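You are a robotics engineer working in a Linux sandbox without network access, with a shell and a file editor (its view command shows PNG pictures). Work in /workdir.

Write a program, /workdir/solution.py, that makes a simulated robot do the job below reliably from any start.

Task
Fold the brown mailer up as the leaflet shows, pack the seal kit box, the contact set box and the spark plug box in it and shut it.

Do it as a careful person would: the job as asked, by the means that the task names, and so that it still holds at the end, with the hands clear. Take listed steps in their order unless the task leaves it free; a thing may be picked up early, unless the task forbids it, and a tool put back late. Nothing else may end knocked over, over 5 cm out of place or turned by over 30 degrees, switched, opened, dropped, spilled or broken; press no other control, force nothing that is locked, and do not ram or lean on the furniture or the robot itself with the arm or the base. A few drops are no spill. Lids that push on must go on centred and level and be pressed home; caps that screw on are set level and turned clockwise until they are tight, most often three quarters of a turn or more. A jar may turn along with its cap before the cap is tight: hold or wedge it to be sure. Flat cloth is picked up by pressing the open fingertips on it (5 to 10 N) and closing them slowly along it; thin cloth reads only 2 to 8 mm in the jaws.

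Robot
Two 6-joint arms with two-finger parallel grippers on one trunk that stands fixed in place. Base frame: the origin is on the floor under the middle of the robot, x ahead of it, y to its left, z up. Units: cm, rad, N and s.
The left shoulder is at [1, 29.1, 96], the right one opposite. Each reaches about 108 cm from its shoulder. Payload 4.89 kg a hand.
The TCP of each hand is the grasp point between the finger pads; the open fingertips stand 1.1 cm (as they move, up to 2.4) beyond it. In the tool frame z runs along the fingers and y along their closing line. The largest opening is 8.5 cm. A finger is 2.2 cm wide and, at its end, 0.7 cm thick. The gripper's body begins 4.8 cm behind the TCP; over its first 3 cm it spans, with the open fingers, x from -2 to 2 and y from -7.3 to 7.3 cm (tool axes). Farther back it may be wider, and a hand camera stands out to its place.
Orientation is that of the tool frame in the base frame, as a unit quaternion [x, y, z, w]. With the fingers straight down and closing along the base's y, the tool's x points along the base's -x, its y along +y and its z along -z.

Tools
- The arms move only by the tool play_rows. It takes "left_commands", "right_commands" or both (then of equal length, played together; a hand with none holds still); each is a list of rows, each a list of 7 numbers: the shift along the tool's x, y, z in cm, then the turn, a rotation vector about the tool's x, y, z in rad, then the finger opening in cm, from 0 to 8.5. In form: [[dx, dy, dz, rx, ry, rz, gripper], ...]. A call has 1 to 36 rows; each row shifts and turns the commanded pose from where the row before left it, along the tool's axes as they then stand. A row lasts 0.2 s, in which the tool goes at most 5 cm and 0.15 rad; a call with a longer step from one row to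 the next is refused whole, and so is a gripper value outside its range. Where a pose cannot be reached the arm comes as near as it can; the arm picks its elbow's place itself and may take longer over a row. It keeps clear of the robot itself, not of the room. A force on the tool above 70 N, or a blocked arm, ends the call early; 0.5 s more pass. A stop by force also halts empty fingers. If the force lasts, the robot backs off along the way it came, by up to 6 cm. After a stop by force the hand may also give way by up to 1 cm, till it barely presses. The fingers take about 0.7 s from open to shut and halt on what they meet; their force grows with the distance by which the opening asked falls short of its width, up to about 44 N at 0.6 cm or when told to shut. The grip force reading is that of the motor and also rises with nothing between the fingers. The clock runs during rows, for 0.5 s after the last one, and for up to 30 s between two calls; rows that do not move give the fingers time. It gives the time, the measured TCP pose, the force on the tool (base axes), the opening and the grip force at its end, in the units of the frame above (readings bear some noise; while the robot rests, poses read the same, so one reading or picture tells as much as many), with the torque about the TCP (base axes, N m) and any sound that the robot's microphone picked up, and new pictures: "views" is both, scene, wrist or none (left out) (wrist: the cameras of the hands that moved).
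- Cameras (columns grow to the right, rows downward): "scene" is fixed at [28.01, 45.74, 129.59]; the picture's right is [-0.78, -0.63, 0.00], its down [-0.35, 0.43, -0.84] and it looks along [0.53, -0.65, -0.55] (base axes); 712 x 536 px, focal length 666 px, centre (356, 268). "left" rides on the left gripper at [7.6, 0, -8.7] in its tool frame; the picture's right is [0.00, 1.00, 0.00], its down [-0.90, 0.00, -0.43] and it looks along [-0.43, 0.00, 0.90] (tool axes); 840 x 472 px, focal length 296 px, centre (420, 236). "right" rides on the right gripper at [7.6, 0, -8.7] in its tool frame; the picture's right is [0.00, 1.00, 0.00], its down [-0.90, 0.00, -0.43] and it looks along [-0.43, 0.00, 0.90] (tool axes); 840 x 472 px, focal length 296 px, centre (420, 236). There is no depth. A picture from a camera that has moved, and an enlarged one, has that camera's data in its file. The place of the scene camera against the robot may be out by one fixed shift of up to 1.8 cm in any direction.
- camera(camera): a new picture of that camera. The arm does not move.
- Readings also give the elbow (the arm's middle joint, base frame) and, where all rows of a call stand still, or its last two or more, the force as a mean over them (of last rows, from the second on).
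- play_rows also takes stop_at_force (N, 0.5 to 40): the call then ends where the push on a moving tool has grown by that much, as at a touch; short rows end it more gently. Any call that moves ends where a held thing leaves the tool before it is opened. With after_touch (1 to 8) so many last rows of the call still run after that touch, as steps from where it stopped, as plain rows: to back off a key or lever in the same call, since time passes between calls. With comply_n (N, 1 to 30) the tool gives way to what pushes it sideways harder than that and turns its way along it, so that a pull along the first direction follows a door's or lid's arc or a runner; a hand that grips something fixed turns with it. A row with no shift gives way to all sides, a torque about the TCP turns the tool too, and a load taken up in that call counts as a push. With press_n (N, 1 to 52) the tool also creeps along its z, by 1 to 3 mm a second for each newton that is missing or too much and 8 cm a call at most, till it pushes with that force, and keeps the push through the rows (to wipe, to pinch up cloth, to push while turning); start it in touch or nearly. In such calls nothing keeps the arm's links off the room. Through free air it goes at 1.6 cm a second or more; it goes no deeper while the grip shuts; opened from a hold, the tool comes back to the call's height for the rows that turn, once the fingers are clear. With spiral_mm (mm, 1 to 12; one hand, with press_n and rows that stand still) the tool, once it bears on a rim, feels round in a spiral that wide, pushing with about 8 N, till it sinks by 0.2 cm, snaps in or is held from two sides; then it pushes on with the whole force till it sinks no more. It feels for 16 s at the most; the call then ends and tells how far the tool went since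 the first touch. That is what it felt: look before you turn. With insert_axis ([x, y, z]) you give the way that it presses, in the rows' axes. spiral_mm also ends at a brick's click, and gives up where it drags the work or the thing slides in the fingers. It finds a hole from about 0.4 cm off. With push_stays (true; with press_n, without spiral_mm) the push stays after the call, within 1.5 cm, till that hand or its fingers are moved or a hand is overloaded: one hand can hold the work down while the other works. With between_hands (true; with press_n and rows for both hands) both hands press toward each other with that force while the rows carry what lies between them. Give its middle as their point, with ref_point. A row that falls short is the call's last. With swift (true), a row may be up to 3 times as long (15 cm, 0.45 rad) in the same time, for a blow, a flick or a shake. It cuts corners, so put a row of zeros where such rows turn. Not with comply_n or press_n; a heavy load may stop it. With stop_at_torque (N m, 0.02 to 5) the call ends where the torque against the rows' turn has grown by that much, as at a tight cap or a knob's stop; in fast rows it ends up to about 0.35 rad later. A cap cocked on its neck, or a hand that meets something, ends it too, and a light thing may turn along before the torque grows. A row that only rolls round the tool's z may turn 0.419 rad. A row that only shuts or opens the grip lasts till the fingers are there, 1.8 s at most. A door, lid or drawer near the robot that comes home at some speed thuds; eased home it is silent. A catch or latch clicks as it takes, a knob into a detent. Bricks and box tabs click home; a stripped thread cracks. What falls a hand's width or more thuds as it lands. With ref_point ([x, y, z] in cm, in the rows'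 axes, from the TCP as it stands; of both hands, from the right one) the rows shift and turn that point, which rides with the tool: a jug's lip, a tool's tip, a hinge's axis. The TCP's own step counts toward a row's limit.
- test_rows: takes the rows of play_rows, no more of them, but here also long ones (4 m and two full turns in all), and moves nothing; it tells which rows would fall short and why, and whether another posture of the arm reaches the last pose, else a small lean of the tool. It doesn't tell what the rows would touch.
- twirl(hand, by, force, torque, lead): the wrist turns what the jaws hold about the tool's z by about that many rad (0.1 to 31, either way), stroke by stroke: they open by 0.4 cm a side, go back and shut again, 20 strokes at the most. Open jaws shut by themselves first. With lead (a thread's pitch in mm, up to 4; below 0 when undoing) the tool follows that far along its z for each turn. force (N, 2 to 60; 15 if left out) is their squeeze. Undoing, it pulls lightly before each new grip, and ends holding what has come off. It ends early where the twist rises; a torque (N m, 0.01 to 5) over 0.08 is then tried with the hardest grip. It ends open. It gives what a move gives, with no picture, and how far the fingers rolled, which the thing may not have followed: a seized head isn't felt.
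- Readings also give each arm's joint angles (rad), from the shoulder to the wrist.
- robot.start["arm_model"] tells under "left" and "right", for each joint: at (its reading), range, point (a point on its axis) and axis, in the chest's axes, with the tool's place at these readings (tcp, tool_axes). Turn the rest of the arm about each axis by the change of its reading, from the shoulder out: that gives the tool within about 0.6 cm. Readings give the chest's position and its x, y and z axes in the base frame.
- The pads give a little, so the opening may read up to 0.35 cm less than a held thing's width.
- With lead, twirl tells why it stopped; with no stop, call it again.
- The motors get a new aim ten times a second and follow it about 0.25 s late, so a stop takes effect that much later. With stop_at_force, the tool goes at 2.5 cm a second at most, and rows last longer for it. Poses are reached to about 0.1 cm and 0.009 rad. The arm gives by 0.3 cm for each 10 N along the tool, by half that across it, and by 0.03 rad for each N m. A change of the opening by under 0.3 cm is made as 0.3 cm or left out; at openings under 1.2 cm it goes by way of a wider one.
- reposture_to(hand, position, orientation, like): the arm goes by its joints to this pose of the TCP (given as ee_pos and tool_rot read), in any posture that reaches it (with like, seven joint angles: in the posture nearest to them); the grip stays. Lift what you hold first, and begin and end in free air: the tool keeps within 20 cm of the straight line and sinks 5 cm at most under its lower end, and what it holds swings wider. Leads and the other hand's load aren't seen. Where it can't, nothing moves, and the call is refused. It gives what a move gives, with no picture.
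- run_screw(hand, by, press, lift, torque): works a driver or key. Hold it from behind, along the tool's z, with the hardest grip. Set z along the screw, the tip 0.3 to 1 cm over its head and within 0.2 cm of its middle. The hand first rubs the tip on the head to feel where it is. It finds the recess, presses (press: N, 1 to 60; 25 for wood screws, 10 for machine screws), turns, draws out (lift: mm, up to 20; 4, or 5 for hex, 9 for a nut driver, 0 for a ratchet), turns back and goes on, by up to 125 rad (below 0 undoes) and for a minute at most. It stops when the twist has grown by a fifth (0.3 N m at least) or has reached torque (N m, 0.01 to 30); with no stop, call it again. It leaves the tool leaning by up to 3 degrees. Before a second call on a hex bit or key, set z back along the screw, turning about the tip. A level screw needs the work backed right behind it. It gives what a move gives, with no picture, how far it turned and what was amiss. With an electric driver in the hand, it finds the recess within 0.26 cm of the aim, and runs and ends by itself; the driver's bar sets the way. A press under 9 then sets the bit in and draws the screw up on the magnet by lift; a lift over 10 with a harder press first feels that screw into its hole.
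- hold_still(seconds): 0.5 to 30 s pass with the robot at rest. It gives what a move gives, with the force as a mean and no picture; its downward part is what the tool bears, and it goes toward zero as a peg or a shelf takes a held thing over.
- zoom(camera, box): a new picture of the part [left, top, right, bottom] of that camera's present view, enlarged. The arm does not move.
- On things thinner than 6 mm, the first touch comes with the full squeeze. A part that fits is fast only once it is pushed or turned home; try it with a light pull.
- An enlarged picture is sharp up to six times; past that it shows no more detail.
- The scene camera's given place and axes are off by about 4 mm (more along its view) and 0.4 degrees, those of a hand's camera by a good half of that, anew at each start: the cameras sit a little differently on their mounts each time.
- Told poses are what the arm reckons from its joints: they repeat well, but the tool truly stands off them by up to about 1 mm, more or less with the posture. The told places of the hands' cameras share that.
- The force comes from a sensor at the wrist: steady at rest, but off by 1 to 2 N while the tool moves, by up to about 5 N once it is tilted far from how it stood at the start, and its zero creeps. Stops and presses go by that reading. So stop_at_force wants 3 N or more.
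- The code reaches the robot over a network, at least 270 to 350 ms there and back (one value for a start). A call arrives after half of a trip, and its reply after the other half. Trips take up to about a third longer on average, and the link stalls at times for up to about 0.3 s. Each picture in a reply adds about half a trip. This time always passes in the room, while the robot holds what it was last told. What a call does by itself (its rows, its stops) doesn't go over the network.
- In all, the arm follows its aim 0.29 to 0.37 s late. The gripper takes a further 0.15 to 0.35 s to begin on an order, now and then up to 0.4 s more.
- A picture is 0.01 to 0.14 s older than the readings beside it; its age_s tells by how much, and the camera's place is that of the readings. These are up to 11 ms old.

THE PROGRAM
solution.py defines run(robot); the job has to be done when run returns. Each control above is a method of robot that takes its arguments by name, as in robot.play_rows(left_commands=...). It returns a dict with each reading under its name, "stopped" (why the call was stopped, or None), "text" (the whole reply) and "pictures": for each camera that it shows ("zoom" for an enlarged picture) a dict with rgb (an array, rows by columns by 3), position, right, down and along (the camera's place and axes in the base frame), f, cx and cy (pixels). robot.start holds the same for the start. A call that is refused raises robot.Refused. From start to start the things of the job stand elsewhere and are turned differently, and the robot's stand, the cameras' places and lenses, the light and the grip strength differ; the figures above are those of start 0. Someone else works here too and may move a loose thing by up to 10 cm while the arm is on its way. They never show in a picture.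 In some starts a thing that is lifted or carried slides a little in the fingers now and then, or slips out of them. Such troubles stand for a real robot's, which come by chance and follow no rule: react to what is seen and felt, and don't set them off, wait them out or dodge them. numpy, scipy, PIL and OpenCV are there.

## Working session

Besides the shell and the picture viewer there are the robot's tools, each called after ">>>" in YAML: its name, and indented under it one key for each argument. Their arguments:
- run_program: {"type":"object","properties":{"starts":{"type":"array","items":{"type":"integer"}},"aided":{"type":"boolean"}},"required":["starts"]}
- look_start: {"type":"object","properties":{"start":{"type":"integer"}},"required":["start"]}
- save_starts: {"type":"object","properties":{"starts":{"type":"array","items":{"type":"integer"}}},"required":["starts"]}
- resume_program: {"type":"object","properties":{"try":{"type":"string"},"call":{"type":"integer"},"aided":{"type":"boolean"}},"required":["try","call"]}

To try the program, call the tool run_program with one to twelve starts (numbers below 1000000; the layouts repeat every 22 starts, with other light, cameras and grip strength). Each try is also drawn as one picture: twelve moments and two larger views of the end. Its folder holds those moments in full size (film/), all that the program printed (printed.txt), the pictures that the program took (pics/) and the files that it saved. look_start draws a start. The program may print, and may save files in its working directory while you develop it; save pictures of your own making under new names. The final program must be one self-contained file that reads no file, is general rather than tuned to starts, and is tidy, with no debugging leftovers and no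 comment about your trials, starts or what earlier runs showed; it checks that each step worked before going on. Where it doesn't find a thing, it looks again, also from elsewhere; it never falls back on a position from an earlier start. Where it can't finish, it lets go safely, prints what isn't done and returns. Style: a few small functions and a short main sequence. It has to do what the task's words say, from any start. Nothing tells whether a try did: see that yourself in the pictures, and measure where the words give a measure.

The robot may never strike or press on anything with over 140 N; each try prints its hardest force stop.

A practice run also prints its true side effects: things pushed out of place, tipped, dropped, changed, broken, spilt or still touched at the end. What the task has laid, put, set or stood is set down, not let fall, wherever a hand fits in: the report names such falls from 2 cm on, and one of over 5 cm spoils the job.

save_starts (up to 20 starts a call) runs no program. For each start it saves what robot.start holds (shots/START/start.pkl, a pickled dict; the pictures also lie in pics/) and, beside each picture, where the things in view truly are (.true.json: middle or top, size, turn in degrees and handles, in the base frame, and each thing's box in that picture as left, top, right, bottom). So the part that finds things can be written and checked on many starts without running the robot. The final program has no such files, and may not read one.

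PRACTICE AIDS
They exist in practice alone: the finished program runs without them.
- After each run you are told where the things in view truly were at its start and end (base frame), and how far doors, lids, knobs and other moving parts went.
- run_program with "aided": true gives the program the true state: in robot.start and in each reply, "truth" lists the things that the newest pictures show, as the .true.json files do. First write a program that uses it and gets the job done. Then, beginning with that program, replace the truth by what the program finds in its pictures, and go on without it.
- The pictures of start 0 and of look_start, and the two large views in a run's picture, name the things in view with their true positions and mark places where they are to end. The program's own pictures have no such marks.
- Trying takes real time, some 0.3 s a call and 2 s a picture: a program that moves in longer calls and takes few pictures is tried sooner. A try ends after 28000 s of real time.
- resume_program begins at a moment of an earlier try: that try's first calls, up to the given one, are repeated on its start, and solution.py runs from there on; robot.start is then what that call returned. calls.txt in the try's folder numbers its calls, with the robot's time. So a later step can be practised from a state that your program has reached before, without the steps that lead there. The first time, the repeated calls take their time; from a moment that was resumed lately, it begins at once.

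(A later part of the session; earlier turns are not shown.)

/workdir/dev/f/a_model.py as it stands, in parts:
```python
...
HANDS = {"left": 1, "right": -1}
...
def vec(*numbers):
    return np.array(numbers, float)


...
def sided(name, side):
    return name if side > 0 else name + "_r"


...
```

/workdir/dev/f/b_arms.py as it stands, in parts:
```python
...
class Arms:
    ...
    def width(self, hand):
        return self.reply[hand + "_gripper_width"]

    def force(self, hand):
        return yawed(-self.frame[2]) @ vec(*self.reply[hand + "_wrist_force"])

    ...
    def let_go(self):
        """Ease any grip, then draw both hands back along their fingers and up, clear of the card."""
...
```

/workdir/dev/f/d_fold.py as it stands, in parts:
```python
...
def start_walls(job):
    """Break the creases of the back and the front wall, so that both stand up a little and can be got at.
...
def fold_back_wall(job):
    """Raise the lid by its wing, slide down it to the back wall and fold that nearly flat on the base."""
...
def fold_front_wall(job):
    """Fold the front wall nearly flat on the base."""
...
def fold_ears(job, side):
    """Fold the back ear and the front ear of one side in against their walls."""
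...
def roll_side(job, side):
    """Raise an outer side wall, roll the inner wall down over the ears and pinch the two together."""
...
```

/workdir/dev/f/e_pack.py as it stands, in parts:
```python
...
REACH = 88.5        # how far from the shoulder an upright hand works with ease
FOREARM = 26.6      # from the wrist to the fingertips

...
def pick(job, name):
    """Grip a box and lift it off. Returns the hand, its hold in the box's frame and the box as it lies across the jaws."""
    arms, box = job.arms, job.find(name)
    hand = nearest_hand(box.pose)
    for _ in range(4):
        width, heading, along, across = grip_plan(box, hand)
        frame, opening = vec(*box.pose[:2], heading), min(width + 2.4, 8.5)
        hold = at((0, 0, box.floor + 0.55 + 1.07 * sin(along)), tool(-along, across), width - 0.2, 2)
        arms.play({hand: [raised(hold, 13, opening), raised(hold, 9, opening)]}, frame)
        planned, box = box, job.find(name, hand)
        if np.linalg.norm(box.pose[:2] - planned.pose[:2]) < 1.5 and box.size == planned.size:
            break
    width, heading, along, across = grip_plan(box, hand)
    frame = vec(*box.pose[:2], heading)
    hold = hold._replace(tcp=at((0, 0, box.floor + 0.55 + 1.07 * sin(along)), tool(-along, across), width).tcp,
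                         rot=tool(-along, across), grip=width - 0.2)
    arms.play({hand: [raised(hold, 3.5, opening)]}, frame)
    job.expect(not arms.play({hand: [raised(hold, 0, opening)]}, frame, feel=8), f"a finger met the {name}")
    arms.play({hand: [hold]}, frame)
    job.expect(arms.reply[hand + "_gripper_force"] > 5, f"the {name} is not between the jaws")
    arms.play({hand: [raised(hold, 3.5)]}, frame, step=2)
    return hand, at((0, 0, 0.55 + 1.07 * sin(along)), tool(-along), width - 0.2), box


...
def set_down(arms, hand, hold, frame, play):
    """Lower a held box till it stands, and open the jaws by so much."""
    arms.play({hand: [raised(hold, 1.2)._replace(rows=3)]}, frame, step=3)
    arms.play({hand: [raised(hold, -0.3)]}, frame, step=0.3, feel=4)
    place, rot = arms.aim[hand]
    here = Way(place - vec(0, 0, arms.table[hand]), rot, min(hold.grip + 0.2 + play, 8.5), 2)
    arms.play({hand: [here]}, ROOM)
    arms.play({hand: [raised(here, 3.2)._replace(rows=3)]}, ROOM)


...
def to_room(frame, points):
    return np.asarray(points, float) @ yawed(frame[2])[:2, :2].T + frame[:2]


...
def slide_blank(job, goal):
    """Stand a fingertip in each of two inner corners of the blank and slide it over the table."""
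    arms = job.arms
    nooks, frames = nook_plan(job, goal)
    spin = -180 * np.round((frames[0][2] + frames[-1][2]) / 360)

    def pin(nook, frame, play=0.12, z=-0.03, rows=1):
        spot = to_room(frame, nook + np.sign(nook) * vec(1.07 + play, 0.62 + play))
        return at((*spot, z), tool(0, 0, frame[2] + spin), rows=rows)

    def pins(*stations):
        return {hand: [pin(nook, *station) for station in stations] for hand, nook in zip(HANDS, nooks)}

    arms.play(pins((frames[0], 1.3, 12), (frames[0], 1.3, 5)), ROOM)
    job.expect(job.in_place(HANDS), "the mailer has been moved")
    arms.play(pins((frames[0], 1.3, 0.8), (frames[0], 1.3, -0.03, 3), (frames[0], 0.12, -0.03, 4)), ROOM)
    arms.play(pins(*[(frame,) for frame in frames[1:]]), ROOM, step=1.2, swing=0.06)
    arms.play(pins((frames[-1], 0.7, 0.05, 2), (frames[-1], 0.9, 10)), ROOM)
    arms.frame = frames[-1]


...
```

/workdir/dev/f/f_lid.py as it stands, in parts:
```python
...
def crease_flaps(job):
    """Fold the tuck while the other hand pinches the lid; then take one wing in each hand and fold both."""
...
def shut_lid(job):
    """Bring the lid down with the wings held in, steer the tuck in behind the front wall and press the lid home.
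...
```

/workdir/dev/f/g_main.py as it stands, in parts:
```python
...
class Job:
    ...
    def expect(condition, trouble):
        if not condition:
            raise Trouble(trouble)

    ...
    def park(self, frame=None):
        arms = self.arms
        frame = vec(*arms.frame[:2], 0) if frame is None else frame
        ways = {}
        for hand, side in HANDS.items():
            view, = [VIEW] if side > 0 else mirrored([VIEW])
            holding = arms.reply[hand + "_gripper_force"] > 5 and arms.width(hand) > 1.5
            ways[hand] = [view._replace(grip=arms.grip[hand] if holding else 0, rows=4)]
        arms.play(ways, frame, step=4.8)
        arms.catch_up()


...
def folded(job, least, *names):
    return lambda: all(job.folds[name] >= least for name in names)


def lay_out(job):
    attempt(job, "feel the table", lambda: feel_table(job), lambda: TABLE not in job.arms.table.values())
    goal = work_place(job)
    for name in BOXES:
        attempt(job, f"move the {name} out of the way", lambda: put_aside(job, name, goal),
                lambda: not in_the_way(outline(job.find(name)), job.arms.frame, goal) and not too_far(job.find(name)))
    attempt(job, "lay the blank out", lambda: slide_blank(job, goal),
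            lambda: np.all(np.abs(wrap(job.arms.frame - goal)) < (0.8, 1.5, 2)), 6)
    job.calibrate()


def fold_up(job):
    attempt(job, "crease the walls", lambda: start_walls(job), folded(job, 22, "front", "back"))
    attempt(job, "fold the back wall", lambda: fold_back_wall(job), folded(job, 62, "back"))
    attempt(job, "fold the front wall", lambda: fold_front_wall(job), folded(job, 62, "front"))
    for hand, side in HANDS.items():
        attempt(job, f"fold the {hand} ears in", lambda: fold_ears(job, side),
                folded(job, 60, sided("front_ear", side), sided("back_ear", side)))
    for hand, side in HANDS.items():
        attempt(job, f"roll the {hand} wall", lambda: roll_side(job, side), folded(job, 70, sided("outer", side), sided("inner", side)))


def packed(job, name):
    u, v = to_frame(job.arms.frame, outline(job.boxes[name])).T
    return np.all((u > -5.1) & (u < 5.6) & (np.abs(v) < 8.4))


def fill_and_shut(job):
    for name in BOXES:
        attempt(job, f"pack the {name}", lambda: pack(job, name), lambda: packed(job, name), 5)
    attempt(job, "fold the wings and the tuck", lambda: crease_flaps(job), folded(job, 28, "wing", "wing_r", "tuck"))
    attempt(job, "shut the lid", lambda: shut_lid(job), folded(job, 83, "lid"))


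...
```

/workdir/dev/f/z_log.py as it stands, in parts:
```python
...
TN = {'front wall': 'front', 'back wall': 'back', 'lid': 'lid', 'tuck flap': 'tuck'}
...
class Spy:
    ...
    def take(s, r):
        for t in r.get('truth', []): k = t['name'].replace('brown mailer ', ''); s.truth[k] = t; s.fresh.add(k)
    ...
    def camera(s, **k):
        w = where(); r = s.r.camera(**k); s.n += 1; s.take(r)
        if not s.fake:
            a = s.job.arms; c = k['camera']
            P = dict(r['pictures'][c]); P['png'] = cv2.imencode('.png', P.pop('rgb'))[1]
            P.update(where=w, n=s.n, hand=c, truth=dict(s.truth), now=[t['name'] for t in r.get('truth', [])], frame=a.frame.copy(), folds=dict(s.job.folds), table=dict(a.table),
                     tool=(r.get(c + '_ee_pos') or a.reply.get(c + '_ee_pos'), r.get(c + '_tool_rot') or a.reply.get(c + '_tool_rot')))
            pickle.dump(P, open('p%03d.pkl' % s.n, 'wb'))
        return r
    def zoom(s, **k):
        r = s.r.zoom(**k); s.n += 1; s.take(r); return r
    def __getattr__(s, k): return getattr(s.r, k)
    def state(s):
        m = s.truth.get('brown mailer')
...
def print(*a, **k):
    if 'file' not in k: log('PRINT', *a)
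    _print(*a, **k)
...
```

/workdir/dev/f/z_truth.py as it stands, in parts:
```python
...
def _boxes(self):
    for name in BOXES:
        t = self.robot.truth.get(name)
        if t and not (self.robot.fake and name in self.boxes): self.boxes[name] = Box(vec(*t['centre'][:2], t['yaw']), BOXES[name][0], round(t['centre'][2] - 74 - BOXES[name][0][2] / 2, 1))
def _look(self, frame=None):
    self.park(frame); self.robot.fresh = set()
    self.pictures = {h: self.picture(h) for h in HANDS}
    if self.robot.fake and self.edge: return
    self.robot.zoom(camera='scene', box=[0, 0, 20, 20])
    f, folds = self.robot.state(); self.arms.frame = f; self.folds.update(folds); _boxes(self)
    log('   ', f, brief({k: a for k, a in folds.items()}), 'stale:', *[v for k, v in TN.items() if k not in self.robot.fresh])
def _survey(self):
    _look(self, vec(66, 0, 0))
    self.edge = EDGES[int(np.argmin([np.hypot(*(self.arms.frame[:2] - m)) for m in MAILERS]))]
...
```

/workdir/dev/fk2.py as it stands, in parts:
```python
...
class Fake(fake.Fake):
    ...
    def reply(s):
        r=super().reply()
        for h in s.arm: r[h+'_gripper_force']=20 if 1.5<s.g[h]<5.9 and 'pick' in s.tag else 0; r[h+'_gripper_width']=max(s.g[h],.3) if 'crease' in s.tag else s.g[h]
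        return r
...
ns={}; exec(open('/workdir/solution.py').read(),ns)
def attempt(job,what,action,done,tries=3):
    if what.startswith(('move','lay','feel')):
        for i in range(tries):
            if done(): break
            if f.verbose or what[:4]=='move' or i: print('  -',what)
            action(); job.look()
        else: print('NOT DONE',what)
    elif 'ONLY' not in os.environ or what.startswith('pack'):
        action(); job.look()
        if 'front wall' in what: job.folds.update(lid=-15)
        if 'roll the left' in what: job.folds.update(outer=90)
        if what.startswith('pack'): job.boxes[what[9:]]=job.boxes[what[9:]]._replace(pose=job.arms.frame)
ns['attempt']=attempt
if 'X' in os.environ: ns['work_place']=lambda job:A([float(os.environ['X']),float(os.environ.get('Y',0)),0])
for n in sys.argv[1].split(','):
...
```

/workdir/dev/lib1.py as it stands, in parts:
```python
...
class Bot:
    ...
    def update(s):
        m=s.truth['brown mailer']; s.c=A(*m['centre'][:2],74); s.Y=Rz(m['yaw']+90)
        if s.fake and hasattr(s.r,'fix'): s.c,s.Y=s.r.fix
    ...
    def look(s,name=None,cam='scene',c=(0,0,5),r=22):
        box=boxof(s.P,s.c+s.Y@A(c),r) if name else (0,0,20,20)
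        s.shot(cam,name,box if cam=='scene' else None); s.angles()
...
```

>>> run_program:
  starts: [20,13]
  aided: true

```text
start 20: the program ran to its end; ended at 292 s after 150 calls; force stops 0; side effects: none; picture: runs/030_start20/film.png
truly, at the start (base frame, cm): brown mailer middle [76.6, 0.0, 74.1], turned 31.0 degrees; seal kit box middle [68.6, -25.4, 74.9], turned -113.0 degrees; brown mailer inside top [76.4, 0.4, 74.3], turned 31.0 degrees; contact set box middle [80.6, -21.9, 74.9], turned -91.0 degrees; spark plug box middle [76.5, 40.3, 75.1], turned 89.0 degrees; brown mailer tuck flap middle [63.7, 21.4, 74.1], turned to -0.0 degrees (shut 90.0, open 0.0); brown mailer left front ear middle [70.8, -13.4, 74.1], turned to -0.0 degrees (shut 90.0, open 0.0); brown mailer right lid wing middle [77.0, 20.2, 74.1], turned to 0.0 degrees (shut 90.0, open 0.0); brown mailer lid middle [67.8, 14.5, 74.1], turned to -0.0 degrees (shut 90.0, open 0.0); brown mailer left inner wall middle [60.3, -9.9, 74.1], turned to 0.0 degrees (shut 90.0, open 0.0); brown mailer left wall top middle [63.0, -8.3, 74.1], turned to 0.0 degrees (shut 90.0, open 0.0); brown mailer left outer wall middle [65.7, -6.6, 74.1], turned to -0.0 degrees (shut 90.0, open 0.0); brown mailer left lid wing middle [58.5, 9.0, 74.1], turned to 0.0 degrees (shut 90.0, open 0.0); brown mailer back wall middle [72.2, 7.4, 74.1], turned to -0.0 degrees (shut 90.0, open 0.0); brown mailer right back ear middle [82.5, 13.5, 74.1], turned to 0.0 degrees (shut 90.0, open 0.0); brown mailer front wall middle [81.1, -7.2, 74.1], turned to 0.0 degrees (shut 90.0, open 0.0)
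truly, at the end (base frame, cm): brown mailer middle [63.3, 4.4, 75.3], turned -91.0 degrees; seal kit box middle [72.0, -34.0, 74.9], turned -180.0 degrees; brown mailer inside top [63.7, 4.4, 75.3], turned -91.0 degrees; contact set box middle [80.6, -21.9, 74.9], turned -91.0 degrees; spark plug box middle [76.5, 40.3, 75.1], turned 89.0 degrees; brown mailer left front ear middle [55.4, 16.5, 77.5], turned to 0.0 degrees (shut 90.0, open 0.0); brown mailer right inner wall middle [62.9, -14.8, 75.3], turned to 0.0 degrees (shut 90.0, open 0.0); brown mailer left inner wall middle [63.6, 23.5, 75.3], turned to 0.0 degrees (shut 90.0, open 0.0); brown mailer right front ear middle [55.0, -7.5, 77.5], turned to 0.0 degrees (shut 90.0, open 0.0); brown mailer left wall top middle [63.6, 20.4, 75.3], turned to 0.0 degrees (shut 90.0, open 0.0); brown mailer right wall top middle [63.0, -11.6, 75.3], turned to -0.0 degrees (shut 90.0, open 0.0); brown mailer left outer wall middle [63.5, 17.1, 75.3], turned to 0.5 degrees (shut 90.0, open 0.0); brown mailer right outer wall middle [63.0, -8.4, 75.3], turned to 0.4 degrees (shut 90.0, open 0.0); brown mailer right back ear middle [71.4, -7.7, 74.2], turned to 0.1 degrees (shut 90.0, open 0.0); brown mailer left back ear middle [71.8, 16.2, 74.2], turned to 0.2 degrees (shut 90.0, open 0.0); brown mailer front wall middle [55.1, 4.5, 77.6], turned to 13.9 degrees (shut 90.0, open 0.0)
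truly, parts that move: brown mailer tuck flap turns from 90 (shut) to 0 (open) degrees: -0 at the start, -0 to 0.3 on the way, 0.3 at the end; brown mailer left front ear turns from 90 (shut) to 0 (open) degrees: -0 at the start, -0 to -0 on the way, 0 at the end; brown mailer right lid wing turns from 90 (shut) to 0 (open) degrees: 0 at the start, 0 to 0.1 on the way, 0.1 at the end; brown mailer lid turns from 90 (shut) to 0 (open) degrees: -0 at the start, -0 to 0.5 on the way, -0 at the end; brown mailer left inner wall turns from 90 (shut) to 0 (open) degrees: 0 at the start, 0 to 0 on the way, 0 at the end; brown mailer left wall top turns from 90 (shut) to 0 (open) degrees: 0 at the start, 0 to 0.1 on the way, 0 at the end; brown mailer left outer wall turns from 90 (shut) to 0 (open) degrees: -0 at the start, -0 to 1.3 on the way, 0.5 at the end; brown mailer left lid wing turns from 90 (shut) to 0 (open) degrees: 0 at the start, 0 to 0.2 on the way, 0.1 at the end
Not done, from this step on: crease the walls

start 13: the program ran to its end; ended at 207 s after 100 calls; force stops 0; side effects: none; picture: runs/030_start13/film.png
truly, at the start (base frame, cm): brown mailer middle [64.5, 8.5, 74.1], turned -64.0 degrees; seal kit box middle [88.2, -22.9, 74.9], turned 41.0 degrees; brown mailer inside top [64.9, 8.7, 74.3], turned -64.0 degrees; contact set box middle [99.7, -4.9, 74.9], turned 113.0 degrees; spark plug box middle [87.2, 40.7, 75.1], turned 62.0 degrees; brown mailer left inner wall middle [56.1, 25.7, 74.1], turned to 0.0 degrees (shut 90.0, open 0.0); brown mailer left wall top middle [57.5, 22.9, 74.1], turned to 0.0 degrees (shut 90.0, open 0.0); brown mailer left outer wall middle [58.9, 20.0, 74.1], turned to -0.0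 degrees (shut 90.0, open 0.0); brown mailer left back ear middle [66.8, 23.0, 74.1], turned to 0.0 degrees (shut 90.0, open 0.0); brown mailer right front ear middle [62.2, -5.9, 74.1], turned to -0.0 degrees (shut 90.0, open 0.0); brown mailer left front ear middle [51.7, 15.6, 74.1], turned to -0.0 degrees (shut 90.0, open 0.0); brown mailer left lid wing middle [75.1, 25.7, 74.1], turned to 0.0 degrees (shut 90.0, open 0.0); brown mailer right inner wall middle [72.9, -8.7, 74.1], turned to 0.0 degrees (shut 90.0, open 0.0); brown mailer right wall top middle [71.5, -5.9, 74.1], turned to 0.0 degrees (shut 90.0, open 0.0); brown mailer right outer wall middle [70.1, -2.9, 74.1], turned to -0.0 degrees (shut 90.0, open 0.0); brown mailer back wall middle [72.2, 12.3, 74.1], turned to -0.0 degrees (shut 90.0, open 0.0)
truly, at the end (base frame, cm): brown mailer middle [64.3, 4.3, 74.2], turned -93.0 degrees; seal kit box middle [88.2, -22.9, 74.9], turned 41.0 degrees; brown mailer inside top [64.7, 4.3, 74.3], turned -93.0 degrees; contact set box middle [78.0, -25.1, 74.9], turned 90.0 degrees; spark plug box middle [87.2, 40.7, 75.1], turned 62.0 degrees; brown mailer right inner wall middle [63.3, -14.9, 74.2], turned to -0.0 degrees (shut 90.0, open 0.0); brown mailer left inner wall middle [65.4, 23.4, 74.2], turned to 0.0 degrees (shut 90.0, open 0.0); brown mailer right wall top middle [63.5, -11.7, 74.2], turned to -0.0 degrees (shut 90.0, open 0.0); brown mailer left front ear middle [56.7, 16.7, 74.8], turned to -0.0 degrees (shut 90.0, open 0.0); brown mailer left wall top middle [65.2, 20.2, 74.2], turned to -0.0 degrees (shut 90.0, open 0.0); brown mailer right front ear middle [55.4, -7.2, 74.8], turned to 0.0 degrees (shut 90.0, open 0.0); brown mailer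 left outer wall middle [65.0, 17.0, 74.2], turned to 0.0 degrees (shut 90.0, open 0.0); brown mailer right outer wall middle [63.7, -8.5, 74.2], turned to 0.0 degrees (shut 90.0, open 0.0); brown mailer right back ear middle [72.1, -8.1, 74.7], turned to 0.2 degrees (shut 90.0, open 0.0); brown mailer left back ear middle [73.4, 15.8, 74.7], turned to 0.1 degrees (shut 90.0, open 0.0); brown mailer front wall middle [55.9, 4.7, 74.9], turned to 13.9 degrees (shut 90.0, open 0.0)
truly, parts that move: brown mailer left inner wall turns from 90 (shut) to 0 (open) degrees: 0 at the start, 0 to 0 on the way, 0 at the end; brown mailer left wall top turns from 90 (shut) to 0 (open) degrees: 0 at the start, 0 to 0 on the way, -0 at the end; brown mailer left outer wall turns from 90 (shut) to 0 (open) degrees: -0 at the start, -0 to 1.1 on the way, 0 at the end; brown mailer left back ear turns from 90 (shut) to 0 (open) degrees: 0 at the start, 0 to 0.2 on the way, 0.1 at the end; brown mailer right front ear turns from 90 (shut) to 0 (open) degrees: -0 at the start, -0 to -0 on the way, 0 at the end; brown mailer left front ear turns from 90 (shut) to 0 (open) degrees: -0 at the start, -0 to -0 on the way, -0 at the end; brown mailer left lid wing turns from 90 (shut) to 0 (open) degrees: 0 at the start, 0 to 0.1 on the way, 0.1 at the end; brown mailer right inner wall turns from 90 (shut) to 0 (open) degrees: 0 at the start, 0 to 0 on the way, -0 at the end
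Not done, from this step on: crease the walls
```

```bash
cd /workdir/runs; cut -c1-200 030_start20/log.txt | sed 's/stale:.*//' | head -100; ls -l --time-style=full-iso 030_start20/log.txt 030_start13/log.txt 030_start20/p002.pkl 030_start13/p002.pkl
```

```text
1 _look:1 t2 L [63.0,22.0,25.0] F[0,0,0] R [63.0,-22.0,25.0] F[0,0,0] 
    [76.6,0.0,121.0]  
5 feel_table:4 t6 L [12.1,-6.7,10.0] F[0,0,0] R [-10.1,6.6,10.1] F[0,0,1] 
6 feel_table:6 t7 L [6.1,-3.1,2.5] F[1,0,0] R F[0,0,0] 
7 feel_table:7 t10 L [6.1,-3.1,0.4] F[0,0,2] R F[0,0,0] stopped in row 11 (left hand): the force on the tool changed by as much as was asked; the commanded pose now l
8 feel_table:9 t12 L [12.2,-6.7,10.0] F[0,0,-1] R F[0,0,0] 
9 feel_table:6 t14 L F[0,0,0] R [-4.1,3.1,2.5] F[0,0,0] 
10 feel_table:7 t17 L F[0,0,0] R [-4.1,3.0,0.3] F[1,0,1] stopped in row 11 (right hand): the force on the tool changed by as much as was asked; the commanded pose now 
11 feel_table:9 t19 L F[0,0,0] R [-10.1,6.8,10.0] F[1,0,0] 
12 _look:1 t20 L [20.5,-8.8,25.0] F[0,0,0] R [-17.2,14.0,25.0] F[1,0,-1] 
    [76.6,0.0,121.0]  
16 pick:8 t25 L F[0,0,0] R [-17.6,20.0,10.1] F[1,0,0] g6.92/0 
    seal kit box [68.6,-25.4,-113.0]
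18 pick:16 t27 L F[0,0,1] R [-17.7,20.0,4.7] F[1,0,0] g6.92/0 
19 pick:17 t29 L F[0,0,0] R [-17.6,20.0,1.1] F[1,1,0] g6.92/0 
20 pick:18 t32 L F[0,0,0] R [-17.6,20.0,0.6] F[0,0,1] g4.48/5 
21 pick:20 t33 L F[0,0,0] R [-17.7,20.0,4.1] F[0,0,0] g4.48/4 
22 put_aside:5 t36 L F[0,0,0] R [-26.8,21.5,4.1] F[1,0,0] g4.48/5 
23 set_down:2 t38 L F[0,0,0] R [-26.7,21.5,1.7] F[1,0,0] g4.48/5 
24 set_down:3 t40 L F[0,0,0] R [-26.7,21.5,0.3] F[0,0,0] g4.44/5 
25 set_down:6 t41 L F[0,0,1] R [-26.7,21.5,0.6] F[0,0,0] g6.10/0 
26 set_down:7 t43 L F[0,0,0] R [-26.7,21.5,3.8] F[1,0,0] g6.10/0 
27 _look:1 t45 L [20.3,-8.7,25.1] F[0,0,0] R [-17.3,13.9,25.0] F[0,0,0] 
    [76.6,0.0,121.0]  
31 slide_blank:13 t50 L [24.8,-10.2,5.1] F[0,0,0] R [-8.1,16.7,5.0] F[0,0,0] 
34 slide_blank:15 t53 L [23.6,-9.1,0.1] F[1,0,0] R [-7.0,15.6,0.1] F[-2,2,3] 
35 slide_blank:16 t60 L [18.0,-12.4,0.1] F[0,1,1] R [10.5,26.1,0.0] F[1,2,4] 
36 slide_blank:17 t62 L [18.2,-13.6,10.1] F[0,-1,0] R [10.3,27.1,10.0] F[0,0,-1] 
37 _look:1 t65 L [21.2,6.4,25.1] F[1,0,0] R [-22.2,-0.4,24.9] F[1,0,0] 
    [64.9,0.3,82.0]  
41 slide_blank:13 t70 L [8.1,16.7,5.0] F[0,0,1] R [-8.1,-16.7,5.2] F[0,0,0] 
44 slide_blank:15 t74 L [7.0,15.4,0.1] F[1,1,3] R [-6.9,-15.5,0.0] F[0,0,0] 
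45 slide_blank:16 t80 L [18.6,4.6,0.4] F[-2,7,10] R [-15.1,1.2,0.0] F[1,0,0] 
46 slide_blank:17 t82 L [19.7,4.3,10.0] F[0,-1,0] R [-16.2,1.5,10.1] F[1,0,0] 
47 _look:1 t83 L [5.4,21.4,25.0] F[0,0,0] R [-11.0,-19.3,25.1] F[0,1,0] 
    [66.9,0.9,75.0]  
51 slide_blank:13 t88 L [8.0,16.6,5.1] F[1,0,1] R [-8.1,-16.7,5.2] F[1,0,0] 
54 slide_blank:15 t92 L [6.9,15.4,0.1] F[1,0,1] R [-7.0,-15.5,0.1] F[1,0,0] 
55 slide_blank:16 t97 L [17.5,6.8,0.3] F[-3,4,9] R [-16.2,3.3,0.1] F[1,0,0] 
56 slide_blank:17 t99 L [18.5,6.6,10.1] F[0,0,0] R [-17.3,3.7,10.0] F[1,0,0] 
57 _look:1 t101 L [2.7,21.8,25.0] F[0,0,0] R [-8.6,-20.5,25.1] F[0,1,0] 
    [66.3,0.7,70.0]  
61 slide_blank:13 t106 L [8.2,16.6,5.1] F[1,0,0] R [-8.1,-16.6,5.1] F[0,0,0] 
64 slide_blank:15 t110 L [7.1,15.4,0.1] F[0,1,1] R [-7.0,-15.5,0.1] F[0,1,0] 
65 slide_blank:16 t115 L [17.9,6.6,0.3] F[-2,5,10] R [-16.0,3.1,0.1] F[1,0,0] 
66 slide_blank:17 t117 L [19.0,6.3,10.1] F[0,0,1] R [-17.0,3.4,10.1] F[1,0,0] 
67 _look:1 t119 L [0.9,22.1,25.0] F[0,-1,0] R [-6.8,-21.3,25.1] F[0,0,0] 
    [66.3,0.5,69.0]  
71 slide_blank:13 t124 L [8.1,16.6,5.2] F[0,1,1] R [-8.0,-16.6,5.1] F[1,0,1] 
74 slide_blank:15 t128 L [6.9,15.4,0.1] F[0,1,0] R [-6.8,-15.5,0.1] F[0,0,0] 
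75 slide_blank:16 t133 L [18.0,6.6,0.1] F[0,1,0] R [-15.7,3.3,0.1] F[1,0,0] 
76 slide_blank:17 t135 L [19.1,6.4,10.2] F[0,0,0] R [-16.8,3.6,10.1] F[1,0,1] 
77 _look:1 t137 L [0.5,22.1,25.1] F[0,0,0] R [-6.3,-21.3,25.0] F[0,1,0] 
    [62.2,3.4,10.0]  
81 slide_blank:13 t140 L [8.2,16.6,5.2] F[0,0,0] R [-8.1,-16.7,5.1] F[0,1,0] 
84 slide_blank:15 t144 L [7.0,15.4,0.1] F[0,0,0] R [-6.9,-15.5,0.0] F[0,0,0] 
85 slide_blank:16 t147 L [9.5,14.6,0.1] F[0,0,1] R [-9.6,-13.4,0.0] F[0,0,0] 
86 slide_blank:17 t149 L [10.4,15.3,10.1] F[0,0,0] R [-10.5,-14.1,10.1] F[0,1,0] 
87 _look:1 t151 L [-3.0,21.9,25.2] F[0,0,0] R [-3.0,-22.0,25.1] F[0,1,0] 
    [62.2,4.0,1.0]  
91 _calibrate:2 t156 L [4.0,25.0,25.1] F[-1,0,0] R [4.0,-24.9,25.0] F[0,1,0] 
94 _calibrate:2 t160 L [12.0,21.1,25.0] F[-1,0,0] R [12.0,-20.9,25.1] F[0,1,0] 
97 _calibrate:4 t166 L [-3.0,22.0,25.0] F[0,1,0] R [-3.0,-22.0,25.0] F[0,1,0] 
98 start_walls:21 t170 L [-13.2,2.0,8.1] F[0,0,0] R [10.0,2.1,5.6] F[0,0,2] 
101 start_walls:22 t173 L [-13.2,2.0,0.1] F[-1,-1,2] R [10.1,2.1,0.8] F[-4,-1,29] 
102 start_walls:24 t175 L [-12.6,2.0,0.1] F[-15,-1,5] R F[-4,0,28] 
103 start_walls:25 t179 L [-11.1,2.0,5.2] F[-17,0,5] R F[-1,0,28] 
104 start_walls:27 t183 L [4.8,2.0,16.1] F[-2,-1,2] R F[-3,-1,28] 
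105 start_walls:29 t186 L [-9.9,2.9,1.3] F[0,0,2] R F[-3,-2,29] 
106 start_walls:30 t190 L F[0,0,2] R [3.2,1.0,4.2] F[0,0,2] 
107 start_walls:31 t192 L F[-2,0,1] R [1.4,1.1,0.5] F[-9,-1,30] 
108 start_walls:32 t196 L [-7.0,3.0,5.0] F[-3,0,0] R F[-8,-1,29] 
109 start_walls:33 t200 L [-7.9,24.0,16.0] F[-1,0,0] R F[-7,-1,30] 
110 start_walls:34 t202 L F[0,0,0] R [0.5,-2.9,12.4] F[0,1,1] 
111 _look:1 t205 L [-2.5,22.1,25.0] F[0,0,0] R [-3.3,-21.9,25.1] F[0,1,0] 
    [62.2,4.0,1.0]  
115 start_walls:21 t210 L [-13.2,2.0,8.1] F[0,0,0] R [10.0,2.1,5.6] F[0,1,2] 
118 start_walls:22 t214 L [-13.3,2.0,0.1] F[-1,-1,2] R [10.0,2.1,0.8] F[-4,0,29] 
119 start_walls:24 t216 L [-12.2,2.0,0.0] F[-1,0,2] R F[-5,0,29] 
120 start_walls:25 t219 L [-10.7,2.0,5.1] F[-1,0,1] R F[-4,0,29] 
121 start_walls:27 t224 L [4.7,2.0,16.1] F[-2,0,2] R F[-4,0,29] 
122 start_walls:29 t227 L [-10.3,3.0,1.3] F[-5,0,3] R F[1,0,27] 
123 start_walls:30 t232 L F[-1,0,3] R [3.2,1.0,4.1] F[0,1,1] 
124 start_walls:31 t234 L F[0,0,2] R [1.5,1.0,0.5] F[-5,-2,29] 
125 start_walls:32 t238 L [-7.1,3.0,4.9] F[0,0,1] R F[-5,-2,29] 
126 start_walls:33 t241 L [-8.1,24.0,16.1] F[0,0,0] R F[-6,-1,30] 
127 start_walls:34 t243 L F[0,0,0] R [0.4,-3.0,12.4] F[1,1,1] 
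128 _look:1 t246 L [-2.6,22.1,25.0] F[0,0,0] R [-3.3,-21.9,25.0] F[0,1,0] 
    [62.7,4.1,0.0] back=37 front=15 
132 start_walls:21 t251 L [-13.3,2.1,8.1] F[0,0,0] R [10.1,2.1,5.6] F[0,1,2] 
135 start_walls:22 t254 L [-13.3,2.0,0.1] F[0,0,4] R [10.1,2.1,0.8] F[-4,-1,28] 
136 start_walls:24 t256 L [-12.2,2.1,0.1] F[-4,0,2] R F[-4,-1,29] 
137 start_walls:25 t260 L [-10.7,2.0,5.0] F[0,0,0] R F[-5,0,28] 
138 start_walls:27 t265 L [4.7,2.1,16.0] F[-2,0,2] R F[-5,-1,29] 
139 start_walls:29 t268 L [-10.9,2.9,1.6] F[-18,-1,6] R F[8,1,26] 
140 start_walls:30 t272 L F[-1,0,2] R [3.3,1.0,4.1] F[1,1,2] 
141 start_walls:31 t275 L F[-1,0,2] R [1.5,1.0,0.5] F[-5,-2,31] 
142 start_walls:32 t278 L [-7.0,3.0,4.9] F[0,0,1] R F[-5,-1,30] 
143 start_walls:33 t281 L [-8.1,24.1,16.1] F[0,0,0] R F[-6,-1,31] 
144 start_walls:34 t283 L F[0,0,0] R [0.5,-3.0,12.4] F[0,1,1] 
-rw-r--r-- 1 agent agent   5391 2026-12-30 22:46:49.311818568 +0000 030_start13/log.txt
-rw-r--r-- 1 agent agent 496098 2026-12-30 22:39:11.675796690 +0000 030_start13/p002.pkl
-rw-r--r-- 1 agent agent   7550 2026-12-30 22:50:07.491828042 +0000 030_start20/log.txt
-rw-r--r-- 1 agent agent 478363 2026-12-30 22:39:10.885164526 +0000 030_start20/p002.pkl
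```

```bash
cd /workdir/runs; cut -c1-170 030_start13/log.txt | sed 's/stale:.*//' | grep -v "feel_table:[469]\|_calib" | head -62
```

```text
1 _look:1 t2 L [62.9,22.1,25.0] F[0,0,0] R [63.0,-22.0,25.0] F[0,0,1] 
    [64.5,8.5,26.0]  
7 feel_table:7 t12 L [3.6,5.4,0.3] F[0,-1,1] R F[0,0,0] stopped in row 11 (left hand): the force on the tool changed by as much as was asked; the commanded pose now l
10 feel_table:7 t18 L F[0,0,-1] R [-1.7,-5.5,0.3] F[0,0,2] stopped in row 11 (right hand): the force on the tool changed by as much as was asked; the commanded pose now 
12 _look:1 t23 L [6.9,21.1,25.0] F[0,0,0] R [-12.2,-18.4,24.9] F[-1,1,0] 
    [64.5,8.5,26.0]  
16 pick:8 t28 L F[0,0,0] R [25.4,-27.4,10.7] F[-1,1,0] g8.28/0 
    contact set box [99.7,-4.9,113.0]
18 pick:16 t30 L F[0,0,0] R [25.4,-27.4,5.2] F[0,1,0] g8.28/0 
19 pick:17 t32 L F[0,0,0] R [25.4,-27.4,1.7] F[-1,0,0] g8.28/0 
20 pick:18 t35 L F[0,0,0] R [25.7,-27.5,1.0] F[-1,0,0] g5.77/6 
21 pick:20 t36 L F[0,0,0] R [25.7,-27.4,4.5] F[0,1,-2] g5.77/6 
22 put_aside:5 t39 L F[0,0,0] R [-2.7,-36.1,4.6] F[0,1,-1] g5.77/5 
23 set_down:2 t41 L F[0,0,0] R [-2.6,-36.1,2.3] F[0,0,-1] g5.77/6 
24 set_down:3 t43 L F[0,0,0] R [-2.6,-36.0,1.0] F[-1,1,0] g5.77/6 stopped in row 5 (right hand): the force on the tool changed by as much as was asked; the commanded pose
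25 set_down:6 t44 L F[0,0,0] R [-2.8,-36.0,1.4] F[-1,1,-1] g7.44/0 
26 set_down:7 t46 L F[0,0,0] R [-2.8,-36.0,4.7] F[-1,1,-1] g7.44/0 
27 _look:1 t48 L [6.8,21.1,24.9] F[0,0,0] R [-12.4,-18.5,25.0] F[0,0,0] 
    [64.5,8.5,26.0]  
31 slide_blank:13 t52 L [8.2,16.7,5.1] F[0,-1,0] R [-8.2,-16.7,5.0] F[0,-1,0] 
34 slide_blank:15 t56 L [7.0,15.4,0.0] F[0,0,0] R [-7.0,-15.5,0.0] F[-1,0,-1] 
35 slide_blank:16 t61 L [8.9,7.9,0.0] F[0,0,0] R [-17.4,-13.8,0.0] F[0,-1,0] 
36 slide_blank:17 t63 L [9.9,8.2,10.0] F[0,0,0] R [-18.5,-14.1,10.1] F[0,0,-1] 
37 _look:1 t65 L [-2.9,22.0,25.0] F[0,-1,-1] R [-3.1,-22.0,25.1] F[0,0,0] 
    [62.3,4.0,1.0]  
48 start_walls:21 t84 L [-13.1,2.0,8.1] F[0,0,0] R [10.0,1.9,5.7] F[-1,-1,1] 
51 start_walls:22 t87 L [-13.2,2.0,-0.0] F[0,0,0] R [9.9,1.9,0.7] F[-5,-3,28] 
52 start_walls:24 t89 L [-12.5,2.0,-0.0] F[-11,-1,1] R F[-4,-3,28] 
53 start_walls:25 t93 L [-10.6,2.0,5.0] F[-1,-2,-2] R F[-3,-2,28] 
54 start_walls:27 t98 L [4.8,2.0,16.1] F[-1,-1,0] R F[-4,-2,28] 
55 start_walls:29 t100 L [-9.8,3.0,1.3] F[1,-1,1] R F[-3,-3,28] 
56 start_walls:30 t104 L F[1,-1,0] R [3.2,0.9,4.2] F[-1,0,1] 
57 start_walls:31 t107 L F[0,-1,0] R [1.3,0.9,0.5] F[-10,-2,28] 
58 start_walls:32 t111 L [-7.0,3.0,4.9] F[-3,-1,-2] R F[-9,-2,28] 
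59 start_walls:33 t115 L [-7.8,24.0,16.1] F[0,0,0] R F[-9,-2,28] 
60 start_walls:34 t117 L F[0,0,0] R [0.5,-3.1,12.4] F[0,0,0] 
61 _look:1 t120 L [-2.4,22.1,25.0] F[0,0,0] R [-3.4,-22.0,25.1] F[1,1,0] 
    [62.2,4.0,1.0]  
65 start_walls:21 t125 L [-13.3,2.0,8.0] F[0,0,0] R [10.0,1.9,5.7] F[-1,-1,0] 
68 start_walls:22 t128 L [-13.4,2.0,-0.1] F[0,0,0] R [10.1,2.0,0.7] F[-4,-1,28] 
69 start_walls:24 t130 L [-12.3,2.0,-0.1] F[0,0,0] R F[-4,-1,27] 
70 start_walls:25 t134 L [-10.7,2.0,5.0] F[0,-1,0] R F[-4,-1,27] 
71 start_walls:27 t140 L [4.7,2.0,16.0] F[0,0,1] R F[-3,-1,28] 
72 start_walls:29 t142 L [-10.0,3.0,1.2] F[0,-1,3] R F[1,-1,27] 
73 start_walls:30 t147 L F[0,0,2] R [3.3,0.9,4.2] F[-1,0,1] 
74 start_walls:31 t150 L F[1,-1,2] R [1.4,0.9,0.5] F[-7,-4,29] 
75 start_walls:32 t153 L [-7.1,3.0,4.8] F[0,-1,1] R F[-7,-4,29] 
76 start_walls:33 t156 L [-8.0,24.0,15.9] F[0,-1,0] R F[-8,-4,29] 
77 start_walls:34 t158 L F[0,0,0] R [0.5,-3.1,12.4] F[-1,0,0] 
78 _look:1 t161 L [-2.6,22.1,25.0] F[0,0,-1] R [-3.4,-22.1,25.0] F[0,0,0] 
    [62.6,4.1,0.0] back=37 front=14 
82 start_walls:21 t166 L [-13.2,2.1,8.0] F[0,0,0] R [10.0,1.9,5.6] F[-1,-1,1] 
85 start_walls:22 t170 L [-13.3,2.1,-0.1] F[0,0,0] R [10.0,1.9,0.7] F[-5,-3,29] 
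86 start_walls:24 t172 L [-12.2,2.0,-0.1] F[0,0,-1] R F[-6,-3,29] 
87 start_walls:25 t176 L [-10.7,2.0,5.0] F[0,0,0] R F[-5,-3,29] 
88 start_walls:27 t181 L [4.7,2.1,16.0] F[-1,0,1] R F[-5,-2,29] 
89 start_walls:29 t183 L [-11.1,2.8,1.7] F[-33,-3,15] R F[9,0,25] 
90 start_walls:30 t188 L F[0,-1,1] R [3.3,0.9,4.1] F[-1,0,1] 
91 start_walls:31 t190 L F[1,-1,1] R [1.5,0.8,0.5] F[-8,-5,28] 
92 start_walls:32 t194 L [-7.1,3.1,4.7] F[0,-1,0] R F[-7,-4,28] 
93 start_walls:33 t197 L [-7.9,24.0,15.9] F[0,-1,0] R F[-8,-4,30] 
94 start_walls:34 t199 L F[0,0,0] R [0.5,-3.1,12.4] F[-1,0,0] 
```

View /workdir/runs/030_start20/film.png

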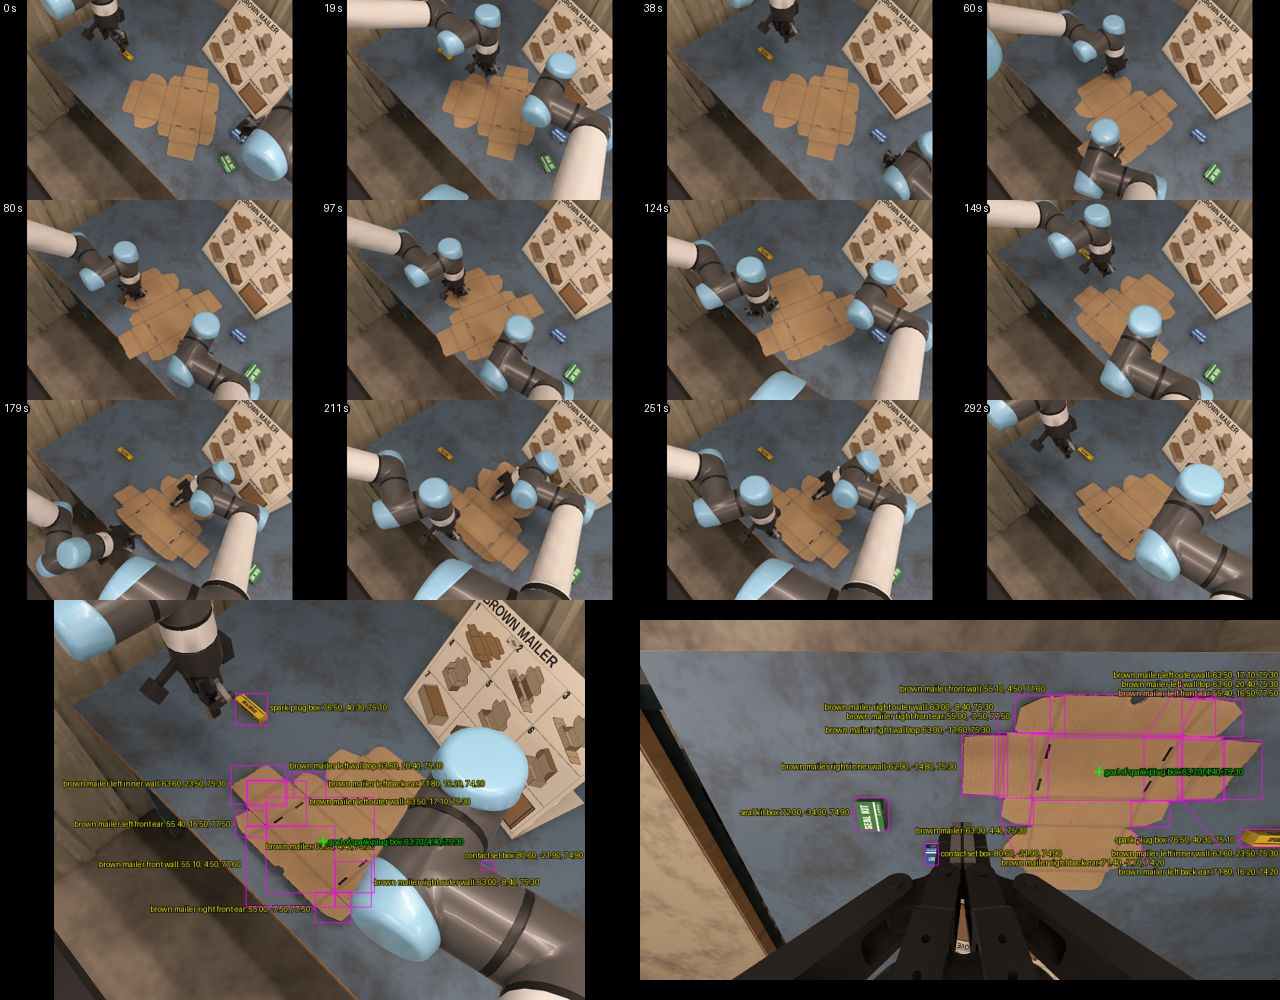

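```bash
cd /workdir/dev; grep "stale" ../runs/030_start13/log.txt | tail -3 | cut -c1-200; python3 - <<'E'
s=open('f/e_pack.py').read()
s=s.replace('''    spin = -180 * np.round((frames[0][2] + frames[-1][2]) / 360)

    def pin(nook, frame, play=0.12, z=-0.03, rows=1):
        spot = to_room(frame, nook + np.sign(nook) * vec(1.07 + play, 0.62 + play))
''','''    # The fingertips' narrow sides are square and their backs are bevelled; a bevel that turns the card rides up on it.
    square_to_u = (frames[-1][2] - frames[0][2]) * nooks[0].prod() >= 0
    spin, half = (0, vec(1.07, 0.62)) if square_to_u else (90, vec(0.62, 1.07))
    spin -= 180 * np.round((spin + (frames[0][2] + frames[-1][2]) / 2) / 180)

    def pin(nook, frame, play=0.12, z=-0.03, rows=1):
        spot = to_room(frame, nook + np.sign(nook) * (half + play))
''')
s=s.replace('arms.reply[hand + "_gripper_force"] > 5','arms.holds(hand)').replace("width - 0.2","width - SQUEEZE").replace("hold.grip + 0.2 + play","hold.grip + SQUEEZE + play")
s=s.replace("FOREARM = 26.6 ","SQUEEZE = 0.25      # how far the jaws are told to shut past a carton's width\nFOREARM = 26.6 ")
open('f/e_pack.py','w').write(s)
s=open('f/b_arms.py').read()
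s=s.replace('''    def force(self, hand):''','''    def holds(self, hand):
        return self.width(hand) > max(1.5, self.grip[hand] + 0.05) and self.reply[hand + "_gripper_force"] > 1.5

    def force(self, hand):''')
open('f/b_arms.py','w').write(s)
s=open('f/g_main.py').read()
s=s.replace('''            holding = arms.reply[hand + "_gripper_force"] > 5 and arms.width(hand) > 1.5
''','').replace("if holding else","if arms.holds(hand) else")
a=s.index("def attempt("); b=s.index("def lay_out")
s=s[:a]+'''def attempt(job, what, action, done, tries=3, folds=None):
    """Do a step until it is seen to be done; folds are the angles that it should leave."""
    for _ in range(tries):
        if done():
            return
        try:
            action()
        except Trouble as trouble:
            print(f"{what}: {trouble}")
            job.arms.let_go()
        job.look(folds)
    job.expect(done(), what)


def fold(job, what, action, slack, **folds):
    attempt(job, what, action, lambda: all(job.folds[name] > angle - slack for name, angle in folds.items()), folds=folds)


'''+s[b:]
a=s.index("def fold_up("); b=s.index("def packed")
s=s[:a]+'''def fold_up(job):
    fold(job, "crease the walls", lambda: start_walls(job), 18, front=43, back=38)
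    fold(job, "fold the back wall", lambda: fold_back_wall(job), 25, back=84, lid=-16, back_ear=-33, back_ear_r=-33)
    fold(job, "fold the front wall", lambda: fold_front_wall(job), 25, front=86, front_ear=-33, front_ear_r=-33)
    for hand, side in HANDS.items():
        fold(job, f"fold the {hand} ears in", lambda: fold_ears(job, side), 32,
             **{sided(name, side): 92 for name in ("front_ear", "back_ear")})
    for hand, side in HANDS.items():
        fold(job, f"roll the {hand} wall in", lambda: roll_side(job, side), 25,
             **{sided(name, side): 90 for name in ("outer", "top", "inner")})


'''+s[b:]
s=s.replace('''    attempt(job, "fold the wings and the tuck", lambda: crease_flaps(job), folded(job, 28, "wing", "wing_r", "tuck"))
    attempt(job, "shut the lid", lambda: shut_lid(job), folded(job, 83, "lid"))''','''    fold(job, "fold the wings and the tuck", lambda: crease_flaps(job), 22, wing=45, wing_r=45, tuck=55)
    fold(job, "shut the lid", lambda: shut_lid(job), 8, lid=90, wing=89, wing_r=89, tuck=90)''')
open('f/g_main.py','w').write(s)
s=open('f/z_truth.py').read()
s=s.replace('''def _look(self, frame=None):
    self.park(frame); self.robot.fresh = set()''','''def _look(self, expected=None, frame=None):
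    self.park(frame); self.robot.fresh = set(); self.folds.update(expected or {})''')
s=s.replace("_look(self, vec(66, 0, 0))","_look(self, None, vec(66, 0, 0))")
s=s.replace("self.arms.frame = f; self.folds.update(folds); _boxes(self)","folds = {k: a for k, a in folds.items() if k in [TN.get(n) for n in self.robot.fresh]}; self.arms.frame = f; self.folds.update(folds); _boxes(self)")
s=s.replace("'stale:', *[v for k, v in TN.items() if k not in self.robot.fresh]","'| stale:', *[v for k, v in TN.items() if k not in self.robot.fresh and v in (expected or {})]")
s+='''def fold(job, what, action, slack, **folds):
    action(); job.look(folds)
    bad = [n for n, a in folds.items() if job.folds[n] < a - slack]
    if bad: print('FAILED', what, bad); action(); job.look(folds); job.expect(all(job.folds[n] >= a - slack for n, a in folds.items()), what)
'''
open('f/z_truth.py','w').write(s)
s=open('f/z_log.py').read()
s=s.replace("truth=dict(s.truth), now=[t['name'] for t in r.get('truth', [])]","truth={t['name'].replace('brown mailer ', ''): t for t in r.get('truth', [])}")
s=s.replace('''        r = s.r.zoom(**k); s.n += 1; s.take(r); return r''','''        r = s.r.zoom(**k); s.n += 1; s.take(r)
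        if not s.fake: pickle.dump({t['name'].replace('brown mailer ', ''): t for t in r.get('truth', [])}, open('t%03d.pkl' % s.n, 'wb'))
        return r''')
open('f/z_log.py','w').write(s)
s=open('fk2.py').read()
s=s.replace("def attempt(job,what,action,done,tries=3):","def attempt(job,what,action,done,tries=3,folds=None):").replace("ns['attempt']=attempt","ns['attempt']=attempt\nns['fold']=lambda job,what,action,slack,**folds:(attempt(job,what,action,None),job.folds.update(folds))")
s=s.replace("r[h+'_gripper_width']=max(s.g[h],.3) if 'crease' in s.tag else s.g[h]","r[h+'_gripper_width']=max(s.g[h],.3) if 'crease' in s.tag else s.g[h]+.2*('pick' in s.tag)")
open('fk2.py','w').write(s)
E
./mkf.sh z_log.py z_truth.py; python3 fk2.py 20;  ONLY=1 python3 fk2.py 0,2,3,4,5,6,7,8,9,10,11,12,13,14,15,16,17,18,19,21 2>&1 | grep -v "  - move\|The mailer\|^t " | tr '\n' ';'
```

```text
    [62.2,4.0,1.0]  stale: front back lid tuck back_ear_r
    [62.6,4.1,0.0] back=37 front=14 stale: back lid tuck wing wing_r
    [64.3,4.3,-3.0] back=11 front=14 stale: back lid tuck wing wing_r
== start 20
  - move the seal kit box out of the way
  - lay the blank out
  - lay the blank out
79 fold_back_wall:11 (22) LIM left j6 0.15
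82 fold_back_wall:12 (6) LIM left j6 0.18
86 fold_back_wall:18 (25) LIM left j6 0.11
250 shut_lid:24 (20) LIM left j6 0.17
The mailer is folded, packed and shut.
t 486 calls 258 far 92 [62.  4.  0.] 
== start 0;== start 2;== start 3;== start 4;== start 5;== start 6;== start 7;== start 8;== start 9;== start 10;== start 11;== start 12;== start 13;== start 14;== start 15;== start 16;== start 17;== start 18;== start 19;== start 21;
```

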